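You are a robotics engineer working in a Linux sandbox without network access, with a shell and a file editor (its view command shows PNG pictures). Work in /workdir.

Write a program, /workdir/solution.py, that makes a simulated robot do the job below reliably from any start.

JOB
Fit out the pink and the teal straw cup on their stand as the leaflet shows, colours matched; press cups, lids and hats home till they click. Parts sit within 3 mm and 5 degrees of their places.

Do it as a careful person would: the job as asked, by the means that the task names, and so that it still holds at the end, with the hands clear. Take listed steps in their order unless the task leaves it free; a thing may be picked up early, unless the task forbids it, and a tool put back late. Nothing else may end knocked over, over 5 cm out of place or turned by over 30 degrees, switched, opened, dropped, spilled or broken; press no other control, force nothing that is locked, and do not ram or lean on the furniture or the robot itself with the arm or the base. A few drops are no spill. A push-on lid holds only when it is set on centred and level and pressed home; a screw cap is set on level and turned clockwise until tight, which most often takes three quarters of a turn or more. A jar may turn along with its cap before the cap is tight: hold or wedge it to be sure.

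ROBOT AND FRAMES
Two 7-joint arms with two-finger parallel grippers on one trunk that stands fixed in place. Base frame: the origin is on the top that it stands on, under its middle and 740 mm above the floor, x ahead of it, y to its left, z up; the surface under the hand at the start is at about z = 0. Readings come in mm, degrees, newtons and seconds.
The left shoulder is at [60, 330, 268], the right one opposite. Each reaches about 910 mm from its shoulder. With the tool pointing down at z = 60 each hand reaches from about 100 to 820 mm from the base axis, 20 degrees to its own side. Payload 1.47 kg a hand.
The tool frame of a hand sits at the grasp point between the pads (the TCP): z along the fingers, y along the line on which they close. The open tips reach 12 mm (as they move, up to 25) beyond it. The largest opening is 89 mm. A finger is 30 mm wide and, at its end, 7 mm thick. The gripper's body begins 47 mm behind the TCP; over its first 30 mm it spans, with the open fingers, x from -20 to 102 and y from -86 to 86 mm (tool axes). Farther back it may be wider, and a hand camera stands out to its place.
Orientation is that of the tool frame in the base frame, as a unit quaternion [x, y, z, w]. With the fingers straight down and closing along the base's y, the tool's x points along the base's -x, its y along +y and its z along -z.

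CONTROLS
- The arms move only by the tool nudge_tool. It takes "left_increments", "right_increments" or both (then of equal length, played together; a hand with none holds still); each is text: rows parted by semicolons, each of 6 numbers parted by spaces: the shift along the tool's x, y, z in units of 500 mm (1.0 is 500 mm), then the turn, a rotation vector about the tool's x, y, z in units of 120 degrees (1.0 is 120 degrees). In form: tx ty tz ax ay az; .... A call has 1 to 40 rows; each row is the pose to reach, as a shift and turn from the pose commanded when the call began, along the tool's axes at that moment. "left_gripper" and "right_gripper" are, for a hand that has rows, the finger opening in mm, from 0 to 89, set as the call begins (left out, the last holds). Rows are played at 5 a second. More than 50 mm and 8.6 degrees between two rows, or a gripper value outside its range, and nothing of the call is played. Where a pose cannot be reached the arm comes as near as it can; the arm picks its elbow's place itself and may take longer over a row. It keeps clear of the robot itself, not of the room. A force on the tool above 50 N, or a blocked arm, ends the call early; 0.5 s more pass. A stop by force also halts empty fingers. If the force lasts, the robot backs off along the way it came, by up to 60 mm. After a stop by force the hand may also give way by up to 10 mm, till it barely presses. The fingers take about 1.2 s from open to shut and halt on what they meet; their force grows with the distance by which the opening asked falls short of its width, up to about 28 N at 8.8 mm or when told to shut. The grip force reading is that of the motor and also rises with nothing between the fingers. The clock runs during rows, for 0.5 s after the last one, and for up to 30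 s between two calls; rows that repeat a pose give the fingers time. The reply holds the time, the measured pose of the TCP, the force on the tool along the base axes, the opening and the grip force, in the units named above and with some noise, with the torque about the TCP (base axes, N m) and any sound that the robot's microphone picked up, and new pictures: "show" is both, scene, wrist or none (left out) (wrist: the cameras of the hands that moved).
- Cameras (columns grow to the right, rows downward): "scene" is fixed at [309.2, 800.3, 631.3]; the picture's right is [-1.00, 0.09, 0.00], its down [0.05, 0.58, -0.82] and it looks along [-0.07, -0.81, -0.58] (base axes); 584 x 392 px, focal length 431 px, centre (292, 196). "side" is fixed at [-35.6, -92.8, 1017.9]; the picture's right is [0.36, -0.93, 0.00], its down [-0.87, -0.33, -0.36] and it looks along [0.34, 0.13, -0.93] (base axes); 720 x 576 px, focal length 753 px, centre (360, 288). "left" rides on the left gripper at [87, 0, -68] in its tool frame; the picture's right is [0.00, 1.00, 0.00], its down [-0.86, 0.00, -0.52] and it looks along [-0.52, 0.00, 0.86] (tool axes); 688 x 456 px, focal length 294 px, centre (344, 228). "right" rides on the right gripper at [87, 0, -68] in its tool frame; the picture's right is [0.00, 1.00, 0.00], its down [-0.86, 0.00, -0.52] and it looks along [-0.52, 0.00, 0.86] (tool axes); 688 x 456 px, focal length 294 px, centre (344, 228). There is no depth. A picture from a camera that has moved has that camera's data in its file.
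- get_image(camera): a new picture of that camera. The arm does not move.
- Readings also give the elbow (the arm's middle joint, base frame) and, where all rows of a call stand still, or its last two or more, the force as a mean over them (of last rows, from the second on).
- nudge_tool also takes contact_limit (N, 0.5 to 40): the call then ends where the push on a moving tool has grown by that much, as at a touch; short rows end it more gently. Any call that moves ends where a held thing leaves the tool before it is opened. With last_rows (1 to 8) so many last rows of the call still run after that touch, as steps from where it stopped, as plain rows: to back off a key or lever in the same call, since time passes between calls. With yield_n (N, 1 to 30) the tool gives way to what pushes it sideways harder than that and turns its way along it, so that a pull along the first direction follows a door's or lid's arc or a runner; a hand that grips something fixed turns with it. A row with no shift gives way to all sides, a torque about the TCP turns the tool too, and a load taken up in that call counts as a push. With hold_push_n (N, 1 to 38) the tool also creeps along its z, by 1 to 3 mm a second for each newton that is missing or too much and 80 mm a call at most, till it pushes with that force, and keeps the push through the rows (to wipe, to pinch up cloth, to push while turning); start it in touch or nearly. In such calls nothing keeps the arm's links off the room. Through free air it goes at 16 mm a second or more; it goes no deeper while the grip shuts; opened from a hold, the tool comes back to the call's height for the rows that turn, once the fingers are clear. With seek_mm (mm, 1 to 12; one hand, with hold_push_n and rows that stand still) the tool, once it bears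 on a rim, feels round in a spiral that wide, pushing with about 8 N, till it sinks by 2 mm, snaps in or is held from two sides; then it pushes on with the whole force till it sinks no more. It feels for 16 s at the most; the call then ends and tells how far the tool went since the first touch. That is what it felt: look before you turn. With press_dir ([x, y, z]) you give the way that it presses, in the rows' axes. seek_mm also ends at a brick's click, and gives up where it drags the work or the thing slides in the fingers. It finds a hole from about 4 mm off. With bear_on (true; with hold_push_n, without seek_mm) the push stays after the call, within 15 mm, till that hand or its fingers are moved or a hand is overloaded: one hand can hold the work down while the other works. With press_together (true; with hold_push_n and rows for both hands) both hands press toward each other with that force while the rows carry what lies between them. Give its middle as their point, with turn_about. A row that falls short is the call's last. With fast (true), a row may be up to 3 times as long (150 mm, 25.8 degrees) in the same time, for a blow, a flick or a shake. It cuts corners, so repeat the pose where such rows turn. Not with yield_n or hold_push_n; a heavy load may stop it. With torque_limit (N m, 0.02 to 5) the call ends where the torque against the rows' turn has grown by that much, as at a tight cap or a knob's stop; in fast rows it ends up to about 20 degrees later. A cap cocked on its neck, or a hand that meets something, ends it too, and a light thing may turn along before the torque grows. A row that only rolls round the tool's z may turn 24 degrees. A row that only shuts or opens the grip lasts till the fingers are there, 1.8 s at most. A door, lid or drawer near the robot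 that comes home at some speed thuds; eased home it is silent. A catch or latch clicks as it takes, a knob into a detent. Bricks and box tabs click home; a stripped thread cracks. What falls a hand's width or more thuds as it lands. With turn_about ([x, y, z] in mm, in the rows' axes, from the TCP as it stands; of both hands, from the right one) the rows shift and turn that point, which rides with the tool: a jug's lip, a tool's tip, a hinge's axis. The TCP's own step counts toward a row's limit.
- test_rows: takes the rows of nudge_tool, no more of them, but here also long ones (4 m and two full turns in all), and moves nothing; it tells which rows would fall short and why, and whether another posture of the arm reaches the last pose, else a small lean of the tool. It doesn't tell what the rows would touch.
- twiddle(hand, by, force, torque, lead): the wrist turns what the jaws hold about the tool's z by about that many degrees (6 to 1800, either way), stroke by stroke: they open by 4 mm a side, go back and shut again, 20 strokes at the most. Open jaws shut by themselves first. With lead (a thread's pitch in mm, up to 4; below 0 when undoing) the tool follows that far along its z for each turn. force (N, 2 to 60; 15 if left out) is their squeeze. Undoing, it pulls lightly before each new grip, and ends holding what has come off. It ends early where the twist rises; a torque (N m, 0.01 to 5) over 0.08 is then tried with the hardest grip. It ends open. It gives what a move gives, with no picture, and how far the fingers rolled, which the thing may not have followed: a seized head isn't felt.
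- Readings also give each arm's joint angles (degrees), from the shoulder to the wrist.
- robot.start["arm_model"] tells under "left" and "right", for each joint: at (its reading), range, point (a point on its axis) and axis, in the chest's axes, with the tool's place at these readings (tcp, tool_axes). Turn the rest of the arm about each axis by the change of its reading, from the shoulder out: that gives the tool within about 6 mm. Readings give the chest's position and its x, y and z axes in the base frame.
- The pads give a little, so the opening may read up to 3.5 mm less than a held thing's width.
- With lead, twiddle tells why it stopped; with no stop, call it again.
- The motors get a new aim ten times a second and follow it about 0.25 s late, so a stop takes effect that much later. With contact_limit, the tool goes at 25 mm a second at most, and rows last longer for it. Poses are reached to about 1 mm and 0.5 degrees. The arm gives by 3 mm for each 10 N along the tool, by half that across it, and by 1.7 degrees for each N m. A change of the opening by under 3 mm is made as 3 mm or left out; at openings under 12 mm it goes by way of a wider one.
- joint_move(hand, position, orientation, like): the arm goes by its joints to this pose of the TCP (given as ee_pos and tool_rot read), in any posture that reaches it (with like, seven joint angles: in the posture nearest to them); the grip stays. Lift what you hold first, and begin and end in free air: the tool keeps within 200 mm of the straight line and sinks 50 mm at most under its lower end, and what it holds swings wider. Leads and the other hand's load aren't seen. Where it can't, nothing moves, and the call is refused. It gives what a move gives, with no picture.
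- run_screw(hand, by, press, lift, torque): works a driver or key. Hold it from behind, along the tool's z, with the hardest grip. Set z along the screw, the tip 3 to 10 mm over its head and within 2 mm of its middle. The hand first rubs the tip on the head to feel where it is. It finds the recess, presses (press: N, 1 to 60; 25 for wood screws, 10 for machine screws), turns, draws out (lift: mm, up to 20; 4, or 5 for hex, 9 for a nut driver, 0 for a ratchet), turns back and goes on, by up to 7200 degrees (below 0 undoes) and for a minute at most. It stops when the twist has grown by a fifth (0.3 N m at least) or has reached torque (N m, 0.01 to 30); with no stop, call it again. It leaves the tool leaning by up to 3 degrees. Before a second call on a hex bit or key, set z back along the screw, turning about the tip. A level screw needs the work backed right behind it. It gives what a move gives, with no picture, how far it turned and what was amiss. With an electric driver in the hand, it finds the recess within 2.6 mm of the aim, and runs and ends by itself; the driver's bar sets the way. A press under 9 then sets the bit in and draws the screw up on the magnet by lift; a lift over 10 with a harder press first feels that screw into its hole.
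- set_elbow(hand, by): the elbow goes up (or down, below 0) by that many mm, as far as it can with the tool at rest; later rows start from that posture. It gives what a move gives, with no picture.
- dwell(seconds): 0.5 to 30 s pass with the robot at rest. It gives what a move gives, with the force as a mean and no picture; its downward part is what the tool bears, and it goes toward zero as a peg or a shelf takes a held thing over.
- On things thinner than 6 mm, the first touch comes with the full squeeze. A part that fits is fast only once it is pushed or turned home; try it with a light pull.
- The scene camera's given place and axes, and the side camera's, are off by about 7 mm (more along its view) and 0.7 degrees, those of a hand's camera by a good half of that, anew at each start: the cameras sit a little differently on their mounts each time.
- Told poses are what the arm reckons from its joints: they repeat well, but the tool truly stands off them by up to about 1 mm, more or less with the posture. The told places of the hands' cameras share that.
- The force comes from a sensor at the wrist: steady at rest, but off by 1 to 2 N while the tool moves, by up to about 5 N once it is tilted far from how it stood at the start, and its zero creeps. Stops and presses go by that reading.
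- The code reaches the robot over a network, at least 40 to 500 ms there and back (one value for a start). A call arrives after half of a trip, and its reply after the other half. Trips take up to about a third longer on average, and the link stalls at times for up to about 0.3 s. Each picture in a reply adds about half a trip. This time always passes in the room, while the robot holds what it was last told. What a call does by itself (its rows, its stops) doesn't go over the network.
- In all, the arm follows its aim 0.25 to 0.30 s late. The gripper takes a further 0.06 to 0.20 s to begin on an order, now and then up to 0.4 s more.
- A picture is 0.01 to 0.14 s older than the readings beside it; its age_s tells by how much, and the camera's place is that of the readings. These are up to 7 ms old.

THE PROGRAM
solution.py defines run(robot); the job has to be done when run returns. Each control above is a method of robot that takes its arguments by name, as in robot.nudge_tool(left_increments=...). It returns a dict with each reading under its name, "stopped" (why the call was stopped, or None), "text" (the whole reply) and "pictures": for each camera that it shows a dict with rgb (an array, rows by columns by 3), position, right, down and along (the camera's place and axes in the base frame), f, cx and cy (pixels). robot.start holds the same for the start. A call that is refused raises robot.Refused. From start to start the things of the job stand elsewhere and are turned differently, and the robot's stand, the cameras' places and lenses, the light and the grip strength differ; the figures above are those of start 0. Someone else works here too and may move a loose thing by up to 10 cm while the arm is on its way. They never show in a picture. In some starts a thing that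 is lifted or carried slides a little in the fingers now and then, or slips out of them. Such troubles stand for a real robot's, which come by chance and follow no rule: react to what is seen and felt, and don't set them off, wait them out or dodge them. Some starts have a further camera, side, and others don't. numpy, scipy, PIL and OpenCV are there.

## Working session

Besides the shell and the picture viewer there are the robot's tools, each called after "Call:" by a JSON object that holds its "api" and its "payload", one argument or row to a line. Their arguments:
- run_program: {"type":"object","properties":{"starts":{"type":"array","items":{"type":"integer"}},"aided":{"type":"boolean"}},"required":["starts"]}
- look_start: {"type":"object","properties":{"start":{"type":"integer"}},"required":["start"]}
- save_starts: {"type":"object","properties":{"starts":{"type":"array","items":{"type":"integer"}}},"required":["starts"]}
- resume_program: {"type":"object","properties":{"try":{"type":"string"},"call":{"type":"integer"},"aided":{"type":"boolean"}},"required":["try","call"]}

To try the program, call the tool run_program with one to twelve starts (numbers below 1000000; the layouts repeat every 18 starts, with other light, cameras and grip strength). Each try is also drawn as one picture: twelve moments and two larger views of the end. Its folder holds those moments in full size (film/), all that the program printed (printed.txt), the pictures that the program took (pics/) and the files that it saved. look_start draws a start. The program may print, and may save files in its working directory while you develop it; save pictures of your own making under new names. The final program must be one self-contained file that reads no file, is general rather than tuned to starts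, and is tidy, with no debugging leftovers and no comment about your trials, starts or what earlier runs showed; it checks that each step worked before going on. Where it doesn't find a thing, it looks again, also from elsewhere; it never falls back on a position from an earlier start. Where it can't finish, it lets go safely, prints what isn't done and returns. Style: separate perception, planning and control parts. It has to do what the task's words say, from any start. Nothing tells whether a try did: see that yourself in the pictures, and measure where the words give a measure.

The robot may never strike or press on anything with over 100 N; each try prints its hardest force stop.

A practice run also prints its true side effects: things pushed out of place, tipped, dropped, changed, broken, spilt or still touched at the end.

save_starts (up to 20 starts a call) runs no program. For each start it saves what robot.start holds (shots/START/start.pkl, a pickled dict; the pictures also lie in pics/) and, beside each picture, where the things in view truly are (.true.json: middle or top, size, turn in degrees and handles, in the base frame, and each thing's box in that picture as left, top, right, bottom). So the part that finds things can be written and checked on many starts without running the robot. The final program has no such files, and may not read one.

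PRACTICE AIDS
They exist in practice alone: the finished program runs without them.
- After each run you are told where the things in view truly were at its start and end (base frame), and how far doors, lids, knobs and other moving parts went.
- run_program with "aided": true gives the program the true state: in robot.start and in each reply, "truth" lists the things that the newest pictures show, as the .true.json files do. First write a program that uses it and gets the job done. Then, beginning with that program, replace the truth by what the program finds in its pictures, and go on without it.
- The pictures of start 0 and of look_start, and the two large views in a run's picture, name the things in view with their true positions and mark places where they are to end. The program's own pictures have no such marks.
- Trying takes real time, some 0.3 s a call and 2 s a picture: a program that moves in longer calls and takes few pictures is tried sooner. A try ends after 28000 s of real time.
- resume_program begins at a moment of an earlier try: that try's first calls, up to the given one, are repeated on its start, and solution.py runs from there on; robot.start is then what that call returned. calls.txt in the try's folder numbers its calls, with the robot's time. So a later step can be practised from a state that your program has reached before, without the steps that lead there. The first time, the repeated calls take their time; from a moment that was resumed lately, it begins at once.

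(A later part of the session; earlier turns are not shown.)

Call:
{"api": "run_program", "payload": {
  "starts": [210,211,212,213,214,215],
  "aided": true
}}

```text
start 210: the program ran to its end; ended at 1936 s after 1005 calls; force stops 0; side effects: none; picture: runs/030_start210/film.png
truly, at the start (base frame, mm): white cup stand middle [338.0, 5.0, 13.0], turned -90.0 degrees; pink cup boot middle [239.0, -218.0, 21.0], turned -86.0 degrees; pink handle ring middle [347.0, -180.0, 35.0], turned -176.0 degrees; pink straw middle [426.0, -370.0, 91.0], turned -86.0 degrees; snowflake charm middle [240.0, -293.0, 21.0], turned -86.0 degrees; teal cup boot middle [243.0, 205.0, 21.0], turned -90.0 degrees; teal handle ring middle [413.0, 230.0, 40.0], turned -90.0 degrees; teal straw middle [418.0, 370.0, 91.0], turned -90.0 degrees; snowflake charm middle [238.0, 280.0, 21.0], turned -90.0 degrees; pink glitter cup middle [314.0, -341.0, 35.0], turned 142.0 degrees; pink cup lid middle [322.0, -257.0, 17.0], turned -86.0 degrees; pink straw hat middle [395.0, -343.0, 16.0], turned -43.0 degrees; teal glitter cup middle [360.0, 339.0, 35.0], turned -115.0 degrees; teal cup lid middle [331.0, 215.0, 17.0], turned 12.0 degrees; teal straw hat middle [228.0, 331.0, 16.0], turned 161.0 degrees; pink parts board middle [329.0, -286.0, 32.0], turned -86.0 degrees
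truly, at the end (base frame, mm): white cup stand middle [338.0, 5.0, 13.0], turned -90.0 degrees; pink cup boot middle [339.0, 73.0, 29.0], turned -102.0 degrees; pink handle ring middle [339.0, 73.0, 100.0], turned -91.0 degrees; pink straw middle [338.0, 74.0, 113.0], turned -24.0 degrees; snowflake charm middle [339.0, 73.0, 149.0], turned -90.0 degrees; teal cup boot middle [338.0, -63.0, 29.0], turned -124.0 degrees; teal handle ring middle [338.0, -64.0, 100.0], turned -90.0 degrees; teal straw middle [338.0, -63.0, 113.0], turned -148.0 degrees; snowflake charm middle [338.0, -64.0, 149.0], turned -30.0 degrees; pink glitter cup middle [339.0, 73.0, 78.0], turned -112.0 degrees; pink cup lid middle [339.0, 73.0, 136.0], turned -12.0 degrees; pink straw hat middle [341.0, 73.0, 199.0], turned -38.0 degrees; teal glitter cup middle [338.0, -63.0, 78.0], turned -167.0 degrees; teal cup lid middle [338.0, -63.0, 136.0], turned -31.0 degrees; teal straw hat middle [338.0, -64.0, 199.0], turned 121.0 degrees; pink parts board middle [328.0, -285.0, 32.0], turned -85.0 degrees

start 211: the program ran to its end; ended at 1946 s after 876 calls; force stops 0; side effects: none; picture: runs/030_start211/film.png
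truly, at the start (base frame, mm): white cup stand middle [300.0, -4.0, 13.0], turned 176.0 degrees; pink cup boot middle [224.0, -174.0, 21.0], turned -122.0 degrees; pink handle ring middle [418.0, -227.0, 40.0], turned -98.0 degrees; pink straw middle [404.0, -367.0, 91.0], turned -98.0 degrees; snowflake charm middle [238.0, -253.0, 21.0], turned -98.0 degrees; teal cup boot middle [259.0, 198.0, 21.0], turned -86.0 degrees; teal handle ring middle [427.0, 234.0, 40.0], turned -86.0 degrees; teal straw middle [423.0, 374.0, 91.0], turned -86.0 degrees; snowflake charm middle [250.0, 273.0, 21.0], turned -86.0 degrees; pink glitter cup middle [301.0, -327.0, 35.0], turned -36.0 degrees; pink cup lid middle [327.0, -235.0, 17.0], turned -98.0 degrees; pink straw hat middle [228.0, -327.0, 22.0], turned -98.0 degrees; teal glitter cup middle [340.0, 353.0, 66.0], turned -86.0 degrees; teal cup lid middle [336.0, 248.0, 17.0], turned -86.0 degrees; teal straw hat middle [205.0, 353.0, 14.0], turned 79.0 degrees; pink parts board middle [327.0, -265.0, 32.0], turned -98.0 degrees
truly, at the end (base frame, mm): white cup stand middle [300.0, -4.0, 13.0], turned 176.0 degrees; pink cup boot middle [368.0, -9.0, 29.0], turned -143.0 degrees; pink handle ring middle [368.0, -9.0, 100.0], turned -5.0 degrees; pink straw middle [369.0, -10.0, 113.0], turned -122.0 degrees; snowflake charm middle [368.0, -9.0, 149.0], turned -65.0 degrees; teal cup boot middle [232.0, 2.0, 29.0], turned -123.0 degrees; teal handle ring middle [232.0, 2.0, 100.0], turned 175.0 degrees; teal straw middle [233.0, 2.0, 113.0], turned -147.0 degrees; snowflake charm middle [233.0, 3.0, 149.0], turned -125.0 degrees; pink glitter cup middle [368.0, -9.0, 78.0], turned 56.0 degrees; pink cup lid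 middle [368.0, -9.0, 136.0], turned -95.0 degrees; pink straw hat middle [369.0, -10.0, 199.0], turned 70.0 degrees; teal glitter cup middle [232.0, 2.0, 78.0], turned -145.0 degrees; teal cup lid middle [232.0, 2.0, 136.0], turned -152.0 degrees; teal straw hat middle [137.0, 381.0, 7.0], turned 91.0 degrees; pink parts board middle [327.0, -265.0, 32.0], turned -98.0 degrees
FAILED hat 7 the left arm was stopped: out of reach

start 212: the program ran to its end; ended at 1999 s after 904 calls; force stops 0; side effects: sc boot pink is still touched; picture: runs/030_start212/film.png
truly, at the start (base frame, mm): white cup stand middle [227.0, -34.0, 13.0], turned -21.0 degrees; pink cup boot middle [179.0, -184.0, 19.0], turned -147.0 degrees; pink handle ring middle [352.0, -262.0, 40.0], turned -88.0 degrees; pink straw middle [362.0, -402.0, 91.0], turned -88.0 degrees; snowflake charm middle [179.0, -319.0, 21.0], turned -88.0 degrees; teal cup boot middle [201.0, 130.0, 21.0], turned 43.0 degrees; teal handle ring middle [378.0, 174.0, 40.0], turned -89.0 degrees; teal straw middle [381.0, 314.0, 91.0], turned -89.0 degrees; snowflake charm middle [202.0, 222.0, 21.0], turned -89.0 degrees; pink glitter cup middle [277.0, -390.0, 66.0], turned -88.0 degrees; pink cup lid middle [271.0, -256.0, 17.0], turned 7.0 degrees; pink straw hat middle [333.0, -395.0, 15.0], turned -67.0 degrees; teal glitter cup middle [296.0, 298.0, 66.0], turned -89.0 degrees; teal cup lid middle [297.0, 192.0, 17.0], turned 1.0 degrees; teal straw hat middle [201.0, 297.0, 22.0], turned -89.0 degrees; pink parts board middle [269.0, -315.0, 32.0], turned -88.0 degrees
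truly, at the end (base frame, mm): white cup stand middle [227.0, -34.0, 13.0], turned -21.0 degrees; pink cup boot middle [77.0, -18.0, 30.0], turned -21.0 degrees; pink handle ring middle [3.0, 99.0, 16.0], turned -10.0 degrees; pink straw middle [362.0, -402.0, 91.0], turned -88.0 degrees; snowflake charm middle [179.0, -319.0, 21.0], turned -88.0 degrees; teal cup boot middle [291.0, -58.0, 29.0], turned 67.0 degrees; teal handle ring middle [291.0, -58.0, 100.0], turned -20.0 degrees; teal straw middle [292.0, -57.0, 113.0], turned -139.0 degrees; snowflake charm middle [291.0, -58.0, 149.0], turned -80.0 degrees; pink glitter cup middle [92.0, 29.0, 28.0], turned 164.0 degrees; pink cup lid middle [271.0, -256.0, 17.0], turned 7.0 degrees; pink straw hat middle [333.0, -395.0, 15.0], turned -67.0 degrees; teal glitter cup middle [291.0, -58.0, 78.0], turned 176.0 degrees; teal cup lid middle [291.0, -58.0, 136.0], turned -35.0 degrees; teal straw hat middle [291.0, -58.0, 199.0], turned 166.0 degrees; pink parts board middle [269.0, -315.0, 32.0], turned -88.0 degrees
FAILED handles 6 no way to take the handles

start 213: the program ran to its end; ended at 1890 s after 932 calls; force stops 0; side effects: none; picture: runs/030_start213/film.png
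truly, at the start (base frame, mm): white cup stand middle [336.0, 60.0, 13.0], turned -177.0 degrees; pink cup boot middle [231.0, -74.0, 21.0], turned -12.0 degrees; pink handle ring middle [413.0, -120.0, 40.0], turned -90.0 degrees; pink straw middle [418.0, -260.0, 91.0], turned -90.0 degrees; snowflake charm middle [238.0, -170.0, 21.0], turned -90.0 degrees; teal cup boot middle [232.0, 279.0, 21.0], turned -53.0 degrees; teal handle ring middle [419.0, 327.0, 40.0], turned -91.0 degrees; teal straw middle [426.0, 467.0, 91.0], turned -91.0 degrees; snowflake charm middle [245.0, 380.0, 21.0], turned -91.0 degrees; pink glitter cup middle [360.0, -234.0, 35.0], turned 68.0 degrees; pink cup lid middle [315.0, -96.0, 17.0], turned 82.0 degrees; pink straw hat middle [315.0, -34.0, 7.0], turned 134.0 degrees; teal glitter cup middle [364.0, 457.0, 35.0], turned 160.0 degrees; teal cup lid middle [330.0, 349.0, 17.0], turned -91.0 degrees; teal straw hat middle [219.0, 431.0, 15.0], turned 160.0 degrees; leaflet middle [589.0, 148.0, 133.0], turned -89.0 degrees
truly, at the end (base frame, mm): white cup stand middle [336.0, 60.0, 13.0], turned -177.0 degrees; pink cup boot middle [404.0, 63.0, 29.0], turned -9.0 degrees; pink handle ring middle [404.0, 63.0, 100.0], turned 3.0 degrees; pink straw middle [404.0, 63.0, 113.0], turned -59.0 degrees; snowflake charm middle [404.0, 63.0, 149.0], turned -177.0 degrees; teal cup boot middle [268.0, 57.0, 29.0], turned -49.0 degrees; teal handle ring middle [268.0, 57.0, 100.0], turned -177.0 degrees; teal straw middle [268.0, 56.0, 113.0], turned -176.0 degrees; snowflake charm middle [268.0, 57.0, 149.0], turned -177.0 degrees; pink glitter cup middle [404.0, 63.0, 78.0], turned -170.0 degrees; pink cup lid middle [404.0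, 63.0, 136.0], turned 85.0 degrees; pink straw hat middle [404.0, 63.0, 199.0], turned -168.0 degrees; teal glitter cup middle [268.0, 57.0, 78.0], turned -18.0 degrees; teal cup lid middle [268.0, 57.0, 136.0], turned -163.0 degrees; teal straw hat middle [268.0, 56.0, 199.0], turned -154.0 degrees; teal parts board middle [335.0, 379.0, 32.0], turned -91.0 degrees

start 214: the program ran to its end; ended at 2501 s after 1411 calls; force stops 0; side effects: none; picture: runs/030_start214/film.png
truly, at the start (base frame, mm): white cup stand middle [302.0, 54.0, 13.0], turned -65.0 degrees; pink cup boot middle [238.0, -153.0, 21.0], turned -100.0 degrees; pink handle ring middle [402.0, -206.0, 40.0], turned -100.0 degrees; pink straw middle [383.0, -345.0, 91.0], turned -100.0 degrees; snowflake charm middle [221.0, -226.0, 21.0], turned -100.0 degrees; teal cup boot middle [243.0, 255.0, 21.0], turned -90.0 degrees; teal handle ring middle [413.0, 280.0, 40.0], turned -90.0 degrees; teal straw middle [418.0, 420.0, 91.0], turned -90.0 degrees; snowflake charm middle [238.0, 330.0, 21.0], turned -90.0 degrees; pink glitter cup middle [313.0, -292.0, 35.0], turned -7.0 degrees; pink cup lid middle [309.0, -211.0, 17.0], turned -100.0 degrees; pink straw hat middle [208.0, -300.0, 22.0], turned -100.0 degrees; teal glitter cup middle [333.0, 405.0, 66.0], turned -90.0 degrees; teal cup lid middle [323.0, 300.0, 17.0], turned -90.0 degrees; teal straw hat middle [180.0, 396.0, 7.0], turned 153.0 degrees; leaflet middle [605.0, 1.0, 133.0], turned -91.0 degrees
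truly, at the end (base frame, mm): white cup stand middle [302.0, 54.0, 13.0], turned -65.0 degrees; pink cup boot middle [273.0, 116.0, 29.0], turned -140.0 degrees; pink handle ring middle [273.0, 116.0, 100.0], turned -65.0 degrees; pink straw middle [272.0, 116.0, 113.0], turned -56.0 degrees; snowflake charm middle [273.0, 116.0, 149.0], turned -5.0 degrees; teal cup boot middle [331.0, -7.0, 29.0], turned -140.0 degrees; teal handle ring middle [331.0, -7.0, 100.0], turned 115.0 degrees; teal straw middle [331.0, -7.0, 113.0], turned 146.0 degrees; snowflake charm middle [331.0, -7.0, 149.0], turned -127.0 degrees; pink glitter cup middle [273.0, 116.0, 78.0], turned 37.0 degrees; pink cup lid middle [273.0, 116.0, 136.0], turned -61.0 degrees; pink straw hat middle [273.0, 116.0, 199.0], turned -117.0 degrees; teal glitter cup middle [331.0, -7.0, 78.0], turned 24.0 degrees; teal cup lid middle [331.0, -7.0, 136.0], turned -110.0 degrees; teal straw hat middle [331.0, -7.0, 199.0], turned -163.0 degrees; pink parts board middle [309.0, -241.0, 32.0], turned -100.0 degrees

start 215: the program ran to its end; ended at 1301 s after 653 calls; force stops 0; side effects: none; picture: runs/030_start215/film.png
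truly, at the start (base frame, mm): white cup stand middle [399.0, 58.0, 13.0], turned -96.0 degrees; pink cup boot middle [235.0, -122.0, 21.0], turned 66.0 degrees; pink handle ring middle [429.0, -167.0, 40.0], turned -88.0 degrees; pink straw middle [439.0, -307.0, 91.0], turned -88.0 degrees; snowflake charm middle [256.0, -223.0, 21.0], turned -88.0 degrees; teal cup boot middle [214.0, 251.0, 21.0], turned -89.0 degrees; teal handle ring middle [383.0, 280.0, 40.0], turned -89.0 degrees; teal straw middle [385.0, 420.0, 91.0], turned -89.0 degrees; snowflake charm middle [207.0, 326.0, 21.0], turned -89.0 degrees; pink glitter cup middle [353.0, -295.0, 66.0], turned -88.0 degrees; pink cup lid middle [340.0, -152.0, 17.0], turned 2.0 degrees; pink straw hat middle [289.0, -272.0, 16.0], turned 146.0 degrees; teal glitter cup middle [313.0, 400.0, 35.0], turned 179.0 degrees; teal cup lid middle [293.0, 298.0, 17.0], turned -89.0 degrees; teal straw hat middle [255.0, 355.0, 15.0], turned -152.0 degrees; teal parts board middle [297.0, 328.0, 32.0], turned -89.0 degrees
truly, at the end (base frame, mm): white cup stand middle [399.0, 58.0, 13.0], turned -96.0 degrees; pink cup boot middle [405.0, 126.0, 29.0], turned -30.0 degrees; pink handle ring middle [429.0, -167.0, 43.0], turned -93.0 degrees; pink straw middle [439.0, -307.0, 91.0], turned -88.0 degrees; snowflake charm middle [256.0, -223.0, 21.0], turned -88.0 degrees; teal cup boot middle [392.0, -10.0, 29.0], turned -110.0 degrees; teal handle ring middle [392.0, -10.0, 100.0], turned -96.0 degrees; teal straw middle [392.0, -10.0, 113.0], turned 69.0 degrees; snowflake charm middle [392.0, -10.0, 149.0], turned -36.0 degrees; pink glitter cup middle [321.0, -100.0, 35.0], turned -137.0 degrees; pink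 cup lid middle [313.0, -172.0, 17.0], turned -6.0 degrees; pink straw hat middle [287.0, -274.0, 15.0], turned -167.0 degrees; teal glitter cup middle [392.0, -10.0, 78.0], turned 73.0 degrees; teal cup lid middle [392.0, -10.0, 136.0], turned -155.0 degrees; teal straw hat middle [392.0, -10.0, 199.0], turned 91.0 degrees; pink parts board middle [346.0, -220.0, 32.0], turned -88.0 degrees
FAILED cup 6 the cup was not found
```

```bash
cd /workdir; for s in 210 211 212 213 214 215; do echo == $s; grep -E 'TROUBLE|DROP|REGRASP|search|strays|END|EXC|in place|shove|FAILED' runs/030_start$s/dev.txt | grep -v 'practice)\|search 16\|search \[\]\|strays$' | cut -c1-150 | head -40; done
```

```text
== 210
#77 PRACTICE DROP <boott [328.8, 33.8, 186.8] t0.6 h-10>
#93 in place? <boott [339.8, -62.9, 34.3] t0.3 h-90> true [330.0, 23.0, 43.0] t36 y-97.0 [0.12/328] False
#122 search [('boot', 7), ('cup', 6)] <cupp [305.3, -355.6, 33.8] t89.6 h-124> <boott [331.5, 24.4, 38.7] t80.5 h-3>
#148 TROUBLE Mishap('the boot is not seen where it was')
#155 TROUBLE Mishap('the boot has moved')
#182 TROUBLE Mishap('the boot is not seen where it was')
#183 === GRASP <boott [332.3, 25.1, 42.6] t112.7 h-100> REGRASP cost 5.7 w59.6 open78 lean 38/75 grip [10.9, -0.0, 10.9] cpu 245
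#190 TROUBLE Mishap('the boot has moved')
#190 === GRASP <boott [330.2, 22.7, 43.3] t140.3 h-98> REGRASP cost 5.2 w59.6 open78 lean 35/105 grip [-10.6, 0.0, 5.1] cpu 253
#323 PRACTICE DROP <cupt [357.2, 287.8, 195.3] t85.4 h-122>
#339 in place? <cupt [342.1, -63.7, 77.9] t0.3 h-90> true [339.0, 73.0, 78.0] t0 y-111.0 [0.12/367] False
#367 search [('cup', 7), ('lid', 7)] <lidt [303.7, 191.7, 18.9] t3.1 h0> <cupt [363.2, 241.7, 34.2] t88.8 h17>
#445 PRACTICE DROP <handlesp [337.8, 72.4, 137.0] t0.5 h90>
#462 in place? <handlesp [339.7, 73.1, 100.6] t0.2 h-90> true [339.0, 73.0, 100.0] t0 y-90.0 [0.77/336] False
#470 TROUBLE Mishap('the handles has moved')
#593 PRACTICE DROP <strawp [385.7, -285.5, 223.8] t16.6 h26>
#606 in place? <strawp [338.5, 75.6, 113.2] t0.2 h-90> true [421.0, 373.0, 91.0] t0 y-89.0 [0.05/91] False
#636 search [('straw', 6)] <strawp [416.3, -262.1, 11.5] t89.9 h121>
#811 PRACTICE DROP <hatp [341.7, 72.0, 226.6] t1.7 h120>
#826 TROUBLE Mishap('the hat and its place are not as expected')
#859 search [('hat', 6)] <hatp [306.7, -217.8, 14.5] t109.6 h51>
#859 TROUBLE Mishap('the hat is not where it was')
#927 PRACTICE DROP <hatt [224.0, 415.6, 177.7] t88.5 h52>
#939 in place? <hatt [332.7, -58.7, 197.7] t0.2 h-90> true [341.0, 73.0, 199.0] t2 y-38.0 [0.12/172] False
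#967 search [('hat', 7)] <hatt [283.4, 453.6, 9.5] t104.1 h-110>
#1005 END cpu 632
== 211
#120 search [('cup', 6)] <cupp [323.3, -300.0, 33.9] t89.4 h51>
#120 TROUBLE Mishap('the cup is not where it was')
#189 PRACTICE DROP <cupt [232.5, 0.0, 207.1] t0.2 h-64>
#205 in place? <cupt [232.6, 0.9, 79.5] t0.2 h175> true [232.0, 1.0, 79.0] t0 y-145.0 [0.59/350] False
#310 TROUBLE Mishap('the lid slipped out of the fingers')
#321 in place? <lidp [368.7, -10.7, 131.9] t0.2 h175> true [328.0, -233.0, 17.0] t0 y-106.0 [0.20/252] False
#347 search [('lid', 6)] <lidp [328.3, -234.5, 16.2] t0.2 h4>
#438 PRACTICE DROP <strawp [337.0, -367.0, 242.1] t0.4 h-0>
#451 in place? <strawp [368.9, -6.0, 115.7] t0.3 h175> true [258.0, -325.0, 12.0] t90 y-118.0 [0.09/97] False
#480 search [('straw', 6)] <strawp [257.6, -326.2, 10.7] t90.0 h-118>
#481 === GRASP <strawp [257.6, -326.2, 10.7] t90.0 h-28> REGRASP cost 18.2 w8 open20 lean 33/120 grip [148.6, 0.0, -57.6] cpu 375
#563 PRACTICE DROP <strawt [233.9, 1.3, 247.8] t0.1 h-65>
#576 in place? <strawt [233.1, 1.5, 113.6] t0.5 h176> true [233.0, 2.0, 113.0] t0 y-145.0 [0.75/97] False
#592 PRACTICE DROP <charm [322.8, -128.7, 251.1] t2.7 h9>
#604 in place? <charmp [368.1, -10.6, 152.7] t0.0 h-164> true [299.0, -120.0, 9.0] t166 y-70.0 [0.04/426] False
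#630 search [('charm', None)] <charm [298.5, -120.8, 8.5] t13.2 h-11>
#681 PRACTICE DROP <charm [232.2, 1.5, 217.5] t0.0 h-5>
#696 in place? <charmt [231.7, 0.8, 149.7] t0.2 h-169> true [232.0, 1.0, 149.0] t0 y-109.0 [0.64/422] False
#743 TROUBLE NoWay('no way to take the hat')
#845 search [('hat', 7)] <hatt [137.6, 381.0, 7.9] t109.1 h85>
#845 TROUBLE Mishap('the hat is not seen where it was')
#845 === GRASP <hatt [137.6, 381.0, 7.9] t109.1 h176> REGRASP cost 36.6 w20.408591068593864 open38 lean 30/81 grip [0.1, -1.3, 22.0] cpu 615
#853 TROUBLE Mishap('the left arm was stopped: out of reach')
#853 === GRASP <hatt [136.7, 380.2, 6.9] t105.9 h175> REGRASP cost 43.1 w20.633924199701198 open39 lean 30/78 grip [-0.1, -1.5, 22.6] cpu 701
#861 TROUBLE Mishap('the left arm was stopped: out of reach')
#861 === GRASP <hatt [136.3, 380.0, 6.7] t105.7 h175> REGRASP cost 47.4 w20.639717350800595 open39 lean 30/77 grip [-0.1, -1.5, 22.7] cpu 783
#862 TROUBLE Mishap('the left arm was stopped: out of reach')
#862 === GRASP <hatt [136.3, 380.0, 6.7] t105.7 h175> REGRASP cost 51.5 w20.639717350800595 open39 lean 30/77 grip [-0.1, -1.5, 22.7] cpu 873
#863 TROUBLE Mishap('the left arm was stopped: out of reach')
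#863 === GRASP <hatt [136.3, 380.0, 6.7] t105.7 h175> REGRASP cost 55.5 w20.639717350800595 open39 lean 30/77 grip [-0.1, -1.5, 22.7] cpu 959
#864 TROUBLE Mishap('the left arm was stopped: out of reach')
#864 === GRASP <hatt [136.3, 380.0, 6.7] t105.7 h175> REGRASP cost 59.5 w20.639717350800595 open39 lean 30/77 grip [-0.1, -1.5, 22.7] cpu 1042
#865 TROUBLE Mishap('the left arm was stopped: out of reach')
#865 === GRASP <hatt [136.3, 380.0, 6.7] t105.7 h175> REGRASP cost 63.5 w20.639717350800595 open39 lean 30/77 grip [-0.1, -1.5, 22.7] cpu 1126
#866 TROUBLE Mishap('the left arm was stopped: out of reach')
#866 === GRASP <hatt [136.3, 380.0, 6.7] t105.7 h175> REGRASP cost 67.5 w20.639717350800595 open39 lean 30/77 grip [-0.1, -1.5, 22.7] cpu 1207
#867 TROUBLE Mishap('the left arm was stopped: out of reach')
#867 === GRASP <hatt [136.3, 380.0, 6.7] t105.7 h175> REGRASP cost 71.5 w20.639717350800595 open39 lean 30/77 grip [-0.1, -1.5, 22.7] cpu 1293
#868 TROUBLE Mishap('the left arm was stopped: out of reach')
#868 === GRASP <hatt [136.3, 380.0, 6.7] t105.7 h175> REGRASP cost 75.5 w20.639717350800595 open39 lean 30/77 grip [-0.1, -1.5, 22.7] cpu 1385
== 212
#226 PRACTICE DROP <handlesp [262.9, -77.6, 211.0] t0.7 h136>
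#241 in place? <handlesp [162.2, -8.8, 100.0] t0.1 h136> true [238.0, -141.0, 29.0] t180 y-56.0 [0.11/326] False
#271 search [('handles', 6)] <handlesp [238.6, -141.3, 31.0] t179.5 h124>
#272 === GRASP <handlesp [238.6, -141.3, 31.0] t180.0 h124> REGRASP cost 16.5 w8.4 open26 lean 30/150 grip [-23.6, -52.0, -7.1] cpu 244
#296 === GRASP <handlesp [405.0, -111.6, 31.3] t95.0 h180> REGRASP cost 14.3 w8.4 open20 lean 35/60 grip [-21.9, -52.0, 36.4] cpu 288
#317 search [('handles', 6)] <handlesp [409.0, -122.9, 16.9] t59.3 h-165>
#317 TROUBLE Mishap('the handles is not where it was')
#349 TROUBLE Mishap('the handles is not seen at its place')
#372 search [('handles', 6)] <handlesp [128.0, 15.8, 19.7] t59.2 h-50>
#372 TROUBLE Mishap('the handles is not where it was')
#389 search [('handles', 6)]
#389 TROUBLE NoWay('no way to take the handles')
#398 in place? <handlesp [163.7, -8.7, 98.2] t1.3 h121> true [3.0, 99.0, 16.0] t59 y-10.0 [0.07/372] False
#426 search [('handles', 6)]
#426 strays <handlesp [90.2, 16.4, 43.5] t120.5 h73>
#447 TROUBLE NoWay('no way to take the handles')
#470 TROUBLE NoWay('no way to take the handles')
#492 TROUBLE NoWay('no way to take the handles')
#511 search [('handles', 6)]
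#511 TROUBLE NoWay('no way to take the handles')
#520 in place? <handlesp [155.0, -7.9, 100.1] t0.4 h123> true [3.0, 99.0, 16.0] t59 y-10.0 [0.06/312] False
#548 search [('handles', 6)]
#548 strays <handlesp [96.2, 13.9, 43.3] t136.8 h70>
#565 search [('handles', 6)]
#565 TROUBLE NoWay('no way to take the handles')
#574 in place? <handlesp [157.5, -8.7, 99.6] t0.4 h124> true [3.0, 99.0, 16.0] t59 y-10.0 [0.06/350] False
#602 search [('handles', 6)] <handlesp [91.0, 12.4, 32.2] t179.3 h68>
#619 search [('handles', 6)]
#619 TROUBLE NoWay('no way to take the handles')
#619 FAILED handles 6 no way to take the handles
#738 PRACTICE DROP <charm [250.2, 120.9, 229.8] t5.1 h56>
#750 in place? <charmt [290.7, -57.7, 157.1] t0.0 h-17> true [251.0, 121.0, 12.0] t0 y-65.0 [0.08/424] False
#777 search [('charm', None)] <charm [252.2, 120.8, 12.5] t0.3 h-5>
#826 PRACTICE DROP <hatt [291.4, 234.5, 205.6] t9.4 h-54>
#838 in place? <hatt [295.7, -56.3, 197.5] t0.5 h-21> true [330.0, 221.0, 15.0] t106 y-109.0 [0.11/182] False
#866 search [('hat', 7)] <hatt [330.2, 220.6, 14.9] t110.8 h75>
#904 END cpu 1802
== 213
#40 PRACTICE DROP <bootp [344.7, 34.8, 185.8] t3.6 h14>
#55 in place? <bootp [403.7, 63.8, 27.5] t0.4 h-177> true [343.0, 35.0, 29.0] t0 y4.0 [0.11/357] False
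#85 search [('boot', 6), ('cup', 6)] <bootp [343.2, 35.2, 28.2] t0.5 h-6> <cupp [320.2, -212.3, 34.8] t88.9 h151>
#137 PRACTICE DROP <boott [272.4, 83.3, 164.1] t0.3 h2>
#152 in place? <boott [261.1, 62.6, 28.4] t1.9 h-177> true [273.0, 83.0, 38.0] t0 y-51.0 [0.17/329] False
#180 search [('boot', 7)] <boott [271.9, 80.6, 23.7] t3.4 h-1>
#187 TROUBLE Mishap('the boot has moved')
#187 === GRASP <boott [270.1, 81.0, 23.7] t176.6 h-0> REGRASP cost 13.9 w59.6 open78 lean 48/135 grip [0.1, -0.0, 8.0] cpu 138
#214 TROUBLE Mishap('the boot is not seen where it was')
#240 TROUBLE Mishap('the boot is not seen where it was')
#362 TROUBLE Mishap('the right arm was stopped: stopped in row 1 (right hand): the arm was blocked (forearm on something outside); the commanded pose 
#490 PRACTICE DROP <lidp [398.4, 53.6, 165.5] t0.3 h31>
#503 in place? <lidp [404.2, 63.2, 143.6] t1.2 h-177> true [400.0, 57.0, 143.0] t22 y110.0 [0.25/291] False
#532 search [('lid', 6)]
#532 strays <lidp [400.5, 57.3, 144.4] t21.7 h-4>
#625 PRACTICE DROP <strawp [403.2, 63.0, 246.4] t0.1 h48>
#638 in place? <strawp [403.5, 63.6, 113.7] t0.3 h-177> true [403.0, 63.0, 113.0] t0 y-59.0 [0.75/92] False
#655 PRACTICE DROP <strawt [268.3, 56.2, 279.6] t0.1 h-72>
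#667 in place? <strawt [267.6, 56.7, 113.7] t0.2 h-177> true [267.0, 57.0, 113.0] t0 y-176.0 [0.76/94] False
#758 PRACTICE DROP <hatp [201.9, 103.7, 321.3] t40.9 h114>
#771 in place? <hatp [407.4, 70.4, 198.9] t0.3 h-177> true [259.0, 166.0, 7.0] t106 y-99.0 [0.12/164] False
#797 search [('hat', 6)] <hatp [259.5, 166.0, 9.2] t105.4 h-64>
#851 PRACTICE DROP <hatt [332.6, 218.7, 172.0] t58.8 h-96>
#864 in place? <hatt [269.4, 58.3, 204.2] t0.4 h-177> true [404.0, 63.0, 199.0] t0 y-168.0 [0.09/163] False
#892 search [('hat', 7)] <hatt [242.1, 179.1, 9.5] t105.3 h-18>
#932 END cpu 410
== 214
#77 PRACTICE DROP <boott [300.2, 177.9, 184.5] t0.2 h-13>
#93 in place? <boott [331.0, -9.0, 34.5] t0.0 h-65> true [273.0, 116.0, 29.0] t0 y-135.0 [0.11/331] False
#122 search [('boot', 7), ('cup', 6)] <boott [297.6, 175.5, 26.7] t0.5 h-12> <cupp [306.2, -336.3, 34.7] t89.2 h81>
#232 PRACTICE DROP <cupt [382.4, 96.9, 212.0] t2.5 h-62>
#248 in place? <cupt [334.2, -4.3, 76.6] t0.1 h-65> true [273.0, 116.0, 78.0] t0 y43.0 [0.15/204] False
#276 search [('cup', 7)] <cupt [469.8, 189.2, 26.1] t89.8 h128>
#346 PRACTICE DROP <handlesp [318.2, 65.1, 196.2] t0.3 h109>
#360 in place? <handlesp [271.6, 114.6, 97.4] t1.7 h-14> true [324.0, 64.0, 27.0] t50 y37.0 [0.11/312] False
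#390 search [('handles', 6)] <handlesp [324.0, 64.0, 26.6] t49.9 h37>
#424 TROUBLE Mishap('the handles does not sit right')
#615 TROUBLE Mishap('the straw has moved')
#629 PRACTICE DROP <strawp [341.6, -84.5, 305.4] t0.2 h41>
#642 in place? <strawp [271.6, 115.8, 113.1] t0.0 h-65> true [273.0, -56.0, 4.0] t90 y-134.0 [0.06/96] False
#668 search [('straw', 6)] <strawp [272.9, -56.2, 3.7] t90.4 h-134>
#719 TROUBLE Mishap('the left arm was stopped: stopped (left hand): the held thing left the tool; the commanded pose is now the measured one')
#730 in place? <strawt [329.4, -6.8, 117.9] t0.1 h-65> true [275.0, 114.0, 113.0] t6 y-64.0 [0.07/98] False
#758 search [('straw', 7)] <strawt [429.7, 136.6, 3.8] t90.5 h45>
#810 PRACTICE DROP <charm [276.2, 101.9, 260.1] t1.7 h-61>
#823 in place? <charmp [276.0, 117.8, 153.7] t0.4 h-39> true [189.0, -60.0, 4.0] t180 y-55.0 [0.07/396] False
#849 search [('charm', None)] <charm [188.4, -60.7, 4.5] t0.6 h5>
#958 TROUBLE Mishap('the charm does not go in')
#1059 TROUBLE Mishap('the charm does not sit right')
#1163 PRACTICE DROP <hatp [261.7, -23.0, 248.6] t11.0 h-23>
#1176 in place? <hatp [266.3, 121.1, 196.3] t4.2 h-65> true [282.0, -13.0, 30.0] t0 y-141.0 [0.14/173] False
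#1205 search [('hat', 6)]
#1205 strays <hatp [281.6, -13.5, 32.0] t3.0 h-5>
#1315 PRACTICE DROP <hatt [323.6, 200.2, 184.3] t71.9 h-106>
#1328 in place? <hatt [335.2, -7.3, 199.6] t0.5 h-65> true [273.0, 116.0, 199.0] t0 y-117.0 [0.11/175] False
#1355 search [('hat', 7)] <hatt [411.1, 58.3, 9.0] t109.7 h33>
#1411 END cpu 606
== 215
#113 PRACTICE DROP <cupp [422.8, -148.1, 234.1] t3.5 h32>
#129 in place? <cupp [406.3, 123.6, 83.7] t2.2 h-96> true [421.0, -152.0, 127.0] t0 y-53.0 [0.14/313] False
#159 search [('cup', 6)]
#185 search [('cup', 6)]
#214 search [('cup', 6)]
#240 search [('cup', 6)]
#240 FAILED cup 6 the cup was not found
#334 TROUBLE NoWay('the right arm finds no clear route')
#387 PRACTICE DROP <strawt [351.0, 35.0, 261.4] t1.4 h-60>
#399 in place? <strawt [391.9, -5.4, 113.0] t0.1 h-96> true [251.0, 0.0, 4.0] t90 y-55.0 [0.05/91] False
#427 search [('lid', 6), ('straw', 7)] <lidp [313.6, -171.8, 18.6] t2.3 h-2> <strawt [250.9, 0.2, 3.3] t90.2 h-55>
#479 PRACTICE DROP <charm [387.9, 15.6, 224.5] t1.9 h80>
#494 in place? <charmt [391.0, -7.8, 150.0] t0.3 h-65> true [388.0, 15.0, 149.0] t0 y-41.0 [0.16/385] False
#521 search [('charm', None)]
#521 strays <charm [388.9, 15.1, 149.5] t0.6 h19>
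#571 PRACTICE DROP <hatt [395.4, -13.1, 285.1] t0.3 h-126>
#584 in place? <hatt [391.8, -1.2, 199.0] t0.3 h-96> true [500.0, 33.0, 7.0] t106 y-7.0 [0.09/162] False
#612 search [('hat', 7)] <hatt [500.5, 33.5, 7.9] t107.3 h137>
#653 END cpu 400
```

```bash
cd /workdir; ls; wc -l src/*.py; cat build.sh
```

```text
a.txt
b.txt
ba.py
base.py
bl.py
bl2.py
bound.pkl
build.sh
dev.txt
dev_close.py
dev_collect.py
devlog.py
dims.py
drops.py
dv.py
e1.py
e2.py
ed.py
fake.py
felts.py
flips.py
geo0.py
mont.py
moves.py
o0.txt
o1.txt
ov.py
pics
pr.py
rect.py
rp.py
runs
shots
slides.py
sol.py
sol_old.py
solution.py
src
src_v1
src_v2
src_v3
src_v4
src_v5
src_v6
start0
t.py
t1.py
t183.py
t184.py
t196.py
t2.py
t205.py
t_kin.py
tcup.py
tdet.py
tdrop.py
tflip.py
tflip2.py
tflip3.py
tline.py
tplan.py
tr.py
tsurvey.py
twatch.py
v
x1.py
x2.py
x3.py
x4.py
xa.py
xdrop.py
xp.py
    18 src/00_head.py
   269 src/10_geometry.py
   132 src/20_parts.py
   151 src/25_robot.py
    52 src/30_world.py
   330 src/40_perception.py
   361 src/45_search.py
   158 src/47_tracking.py
   253 src/50_planning.py
   315 src/55_grasps.py
   147 src/60_control.py
   210 src/70_work.py
   475 src/80_job.py
  2871 total
#!/bin/bash
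# build.sh -> dev build (sol.py = solution.py, with logging); build.sh final -> solution.py without #DEV lines
cd /workdir
if [ "$1" = final ]; then cat src/*.py | grep -v '#DEV' > solution.py; cp solution.py final.py
else cat src/*.py devlog.py > sol.py; cat sol.py "$@" > solution.py; fi
```

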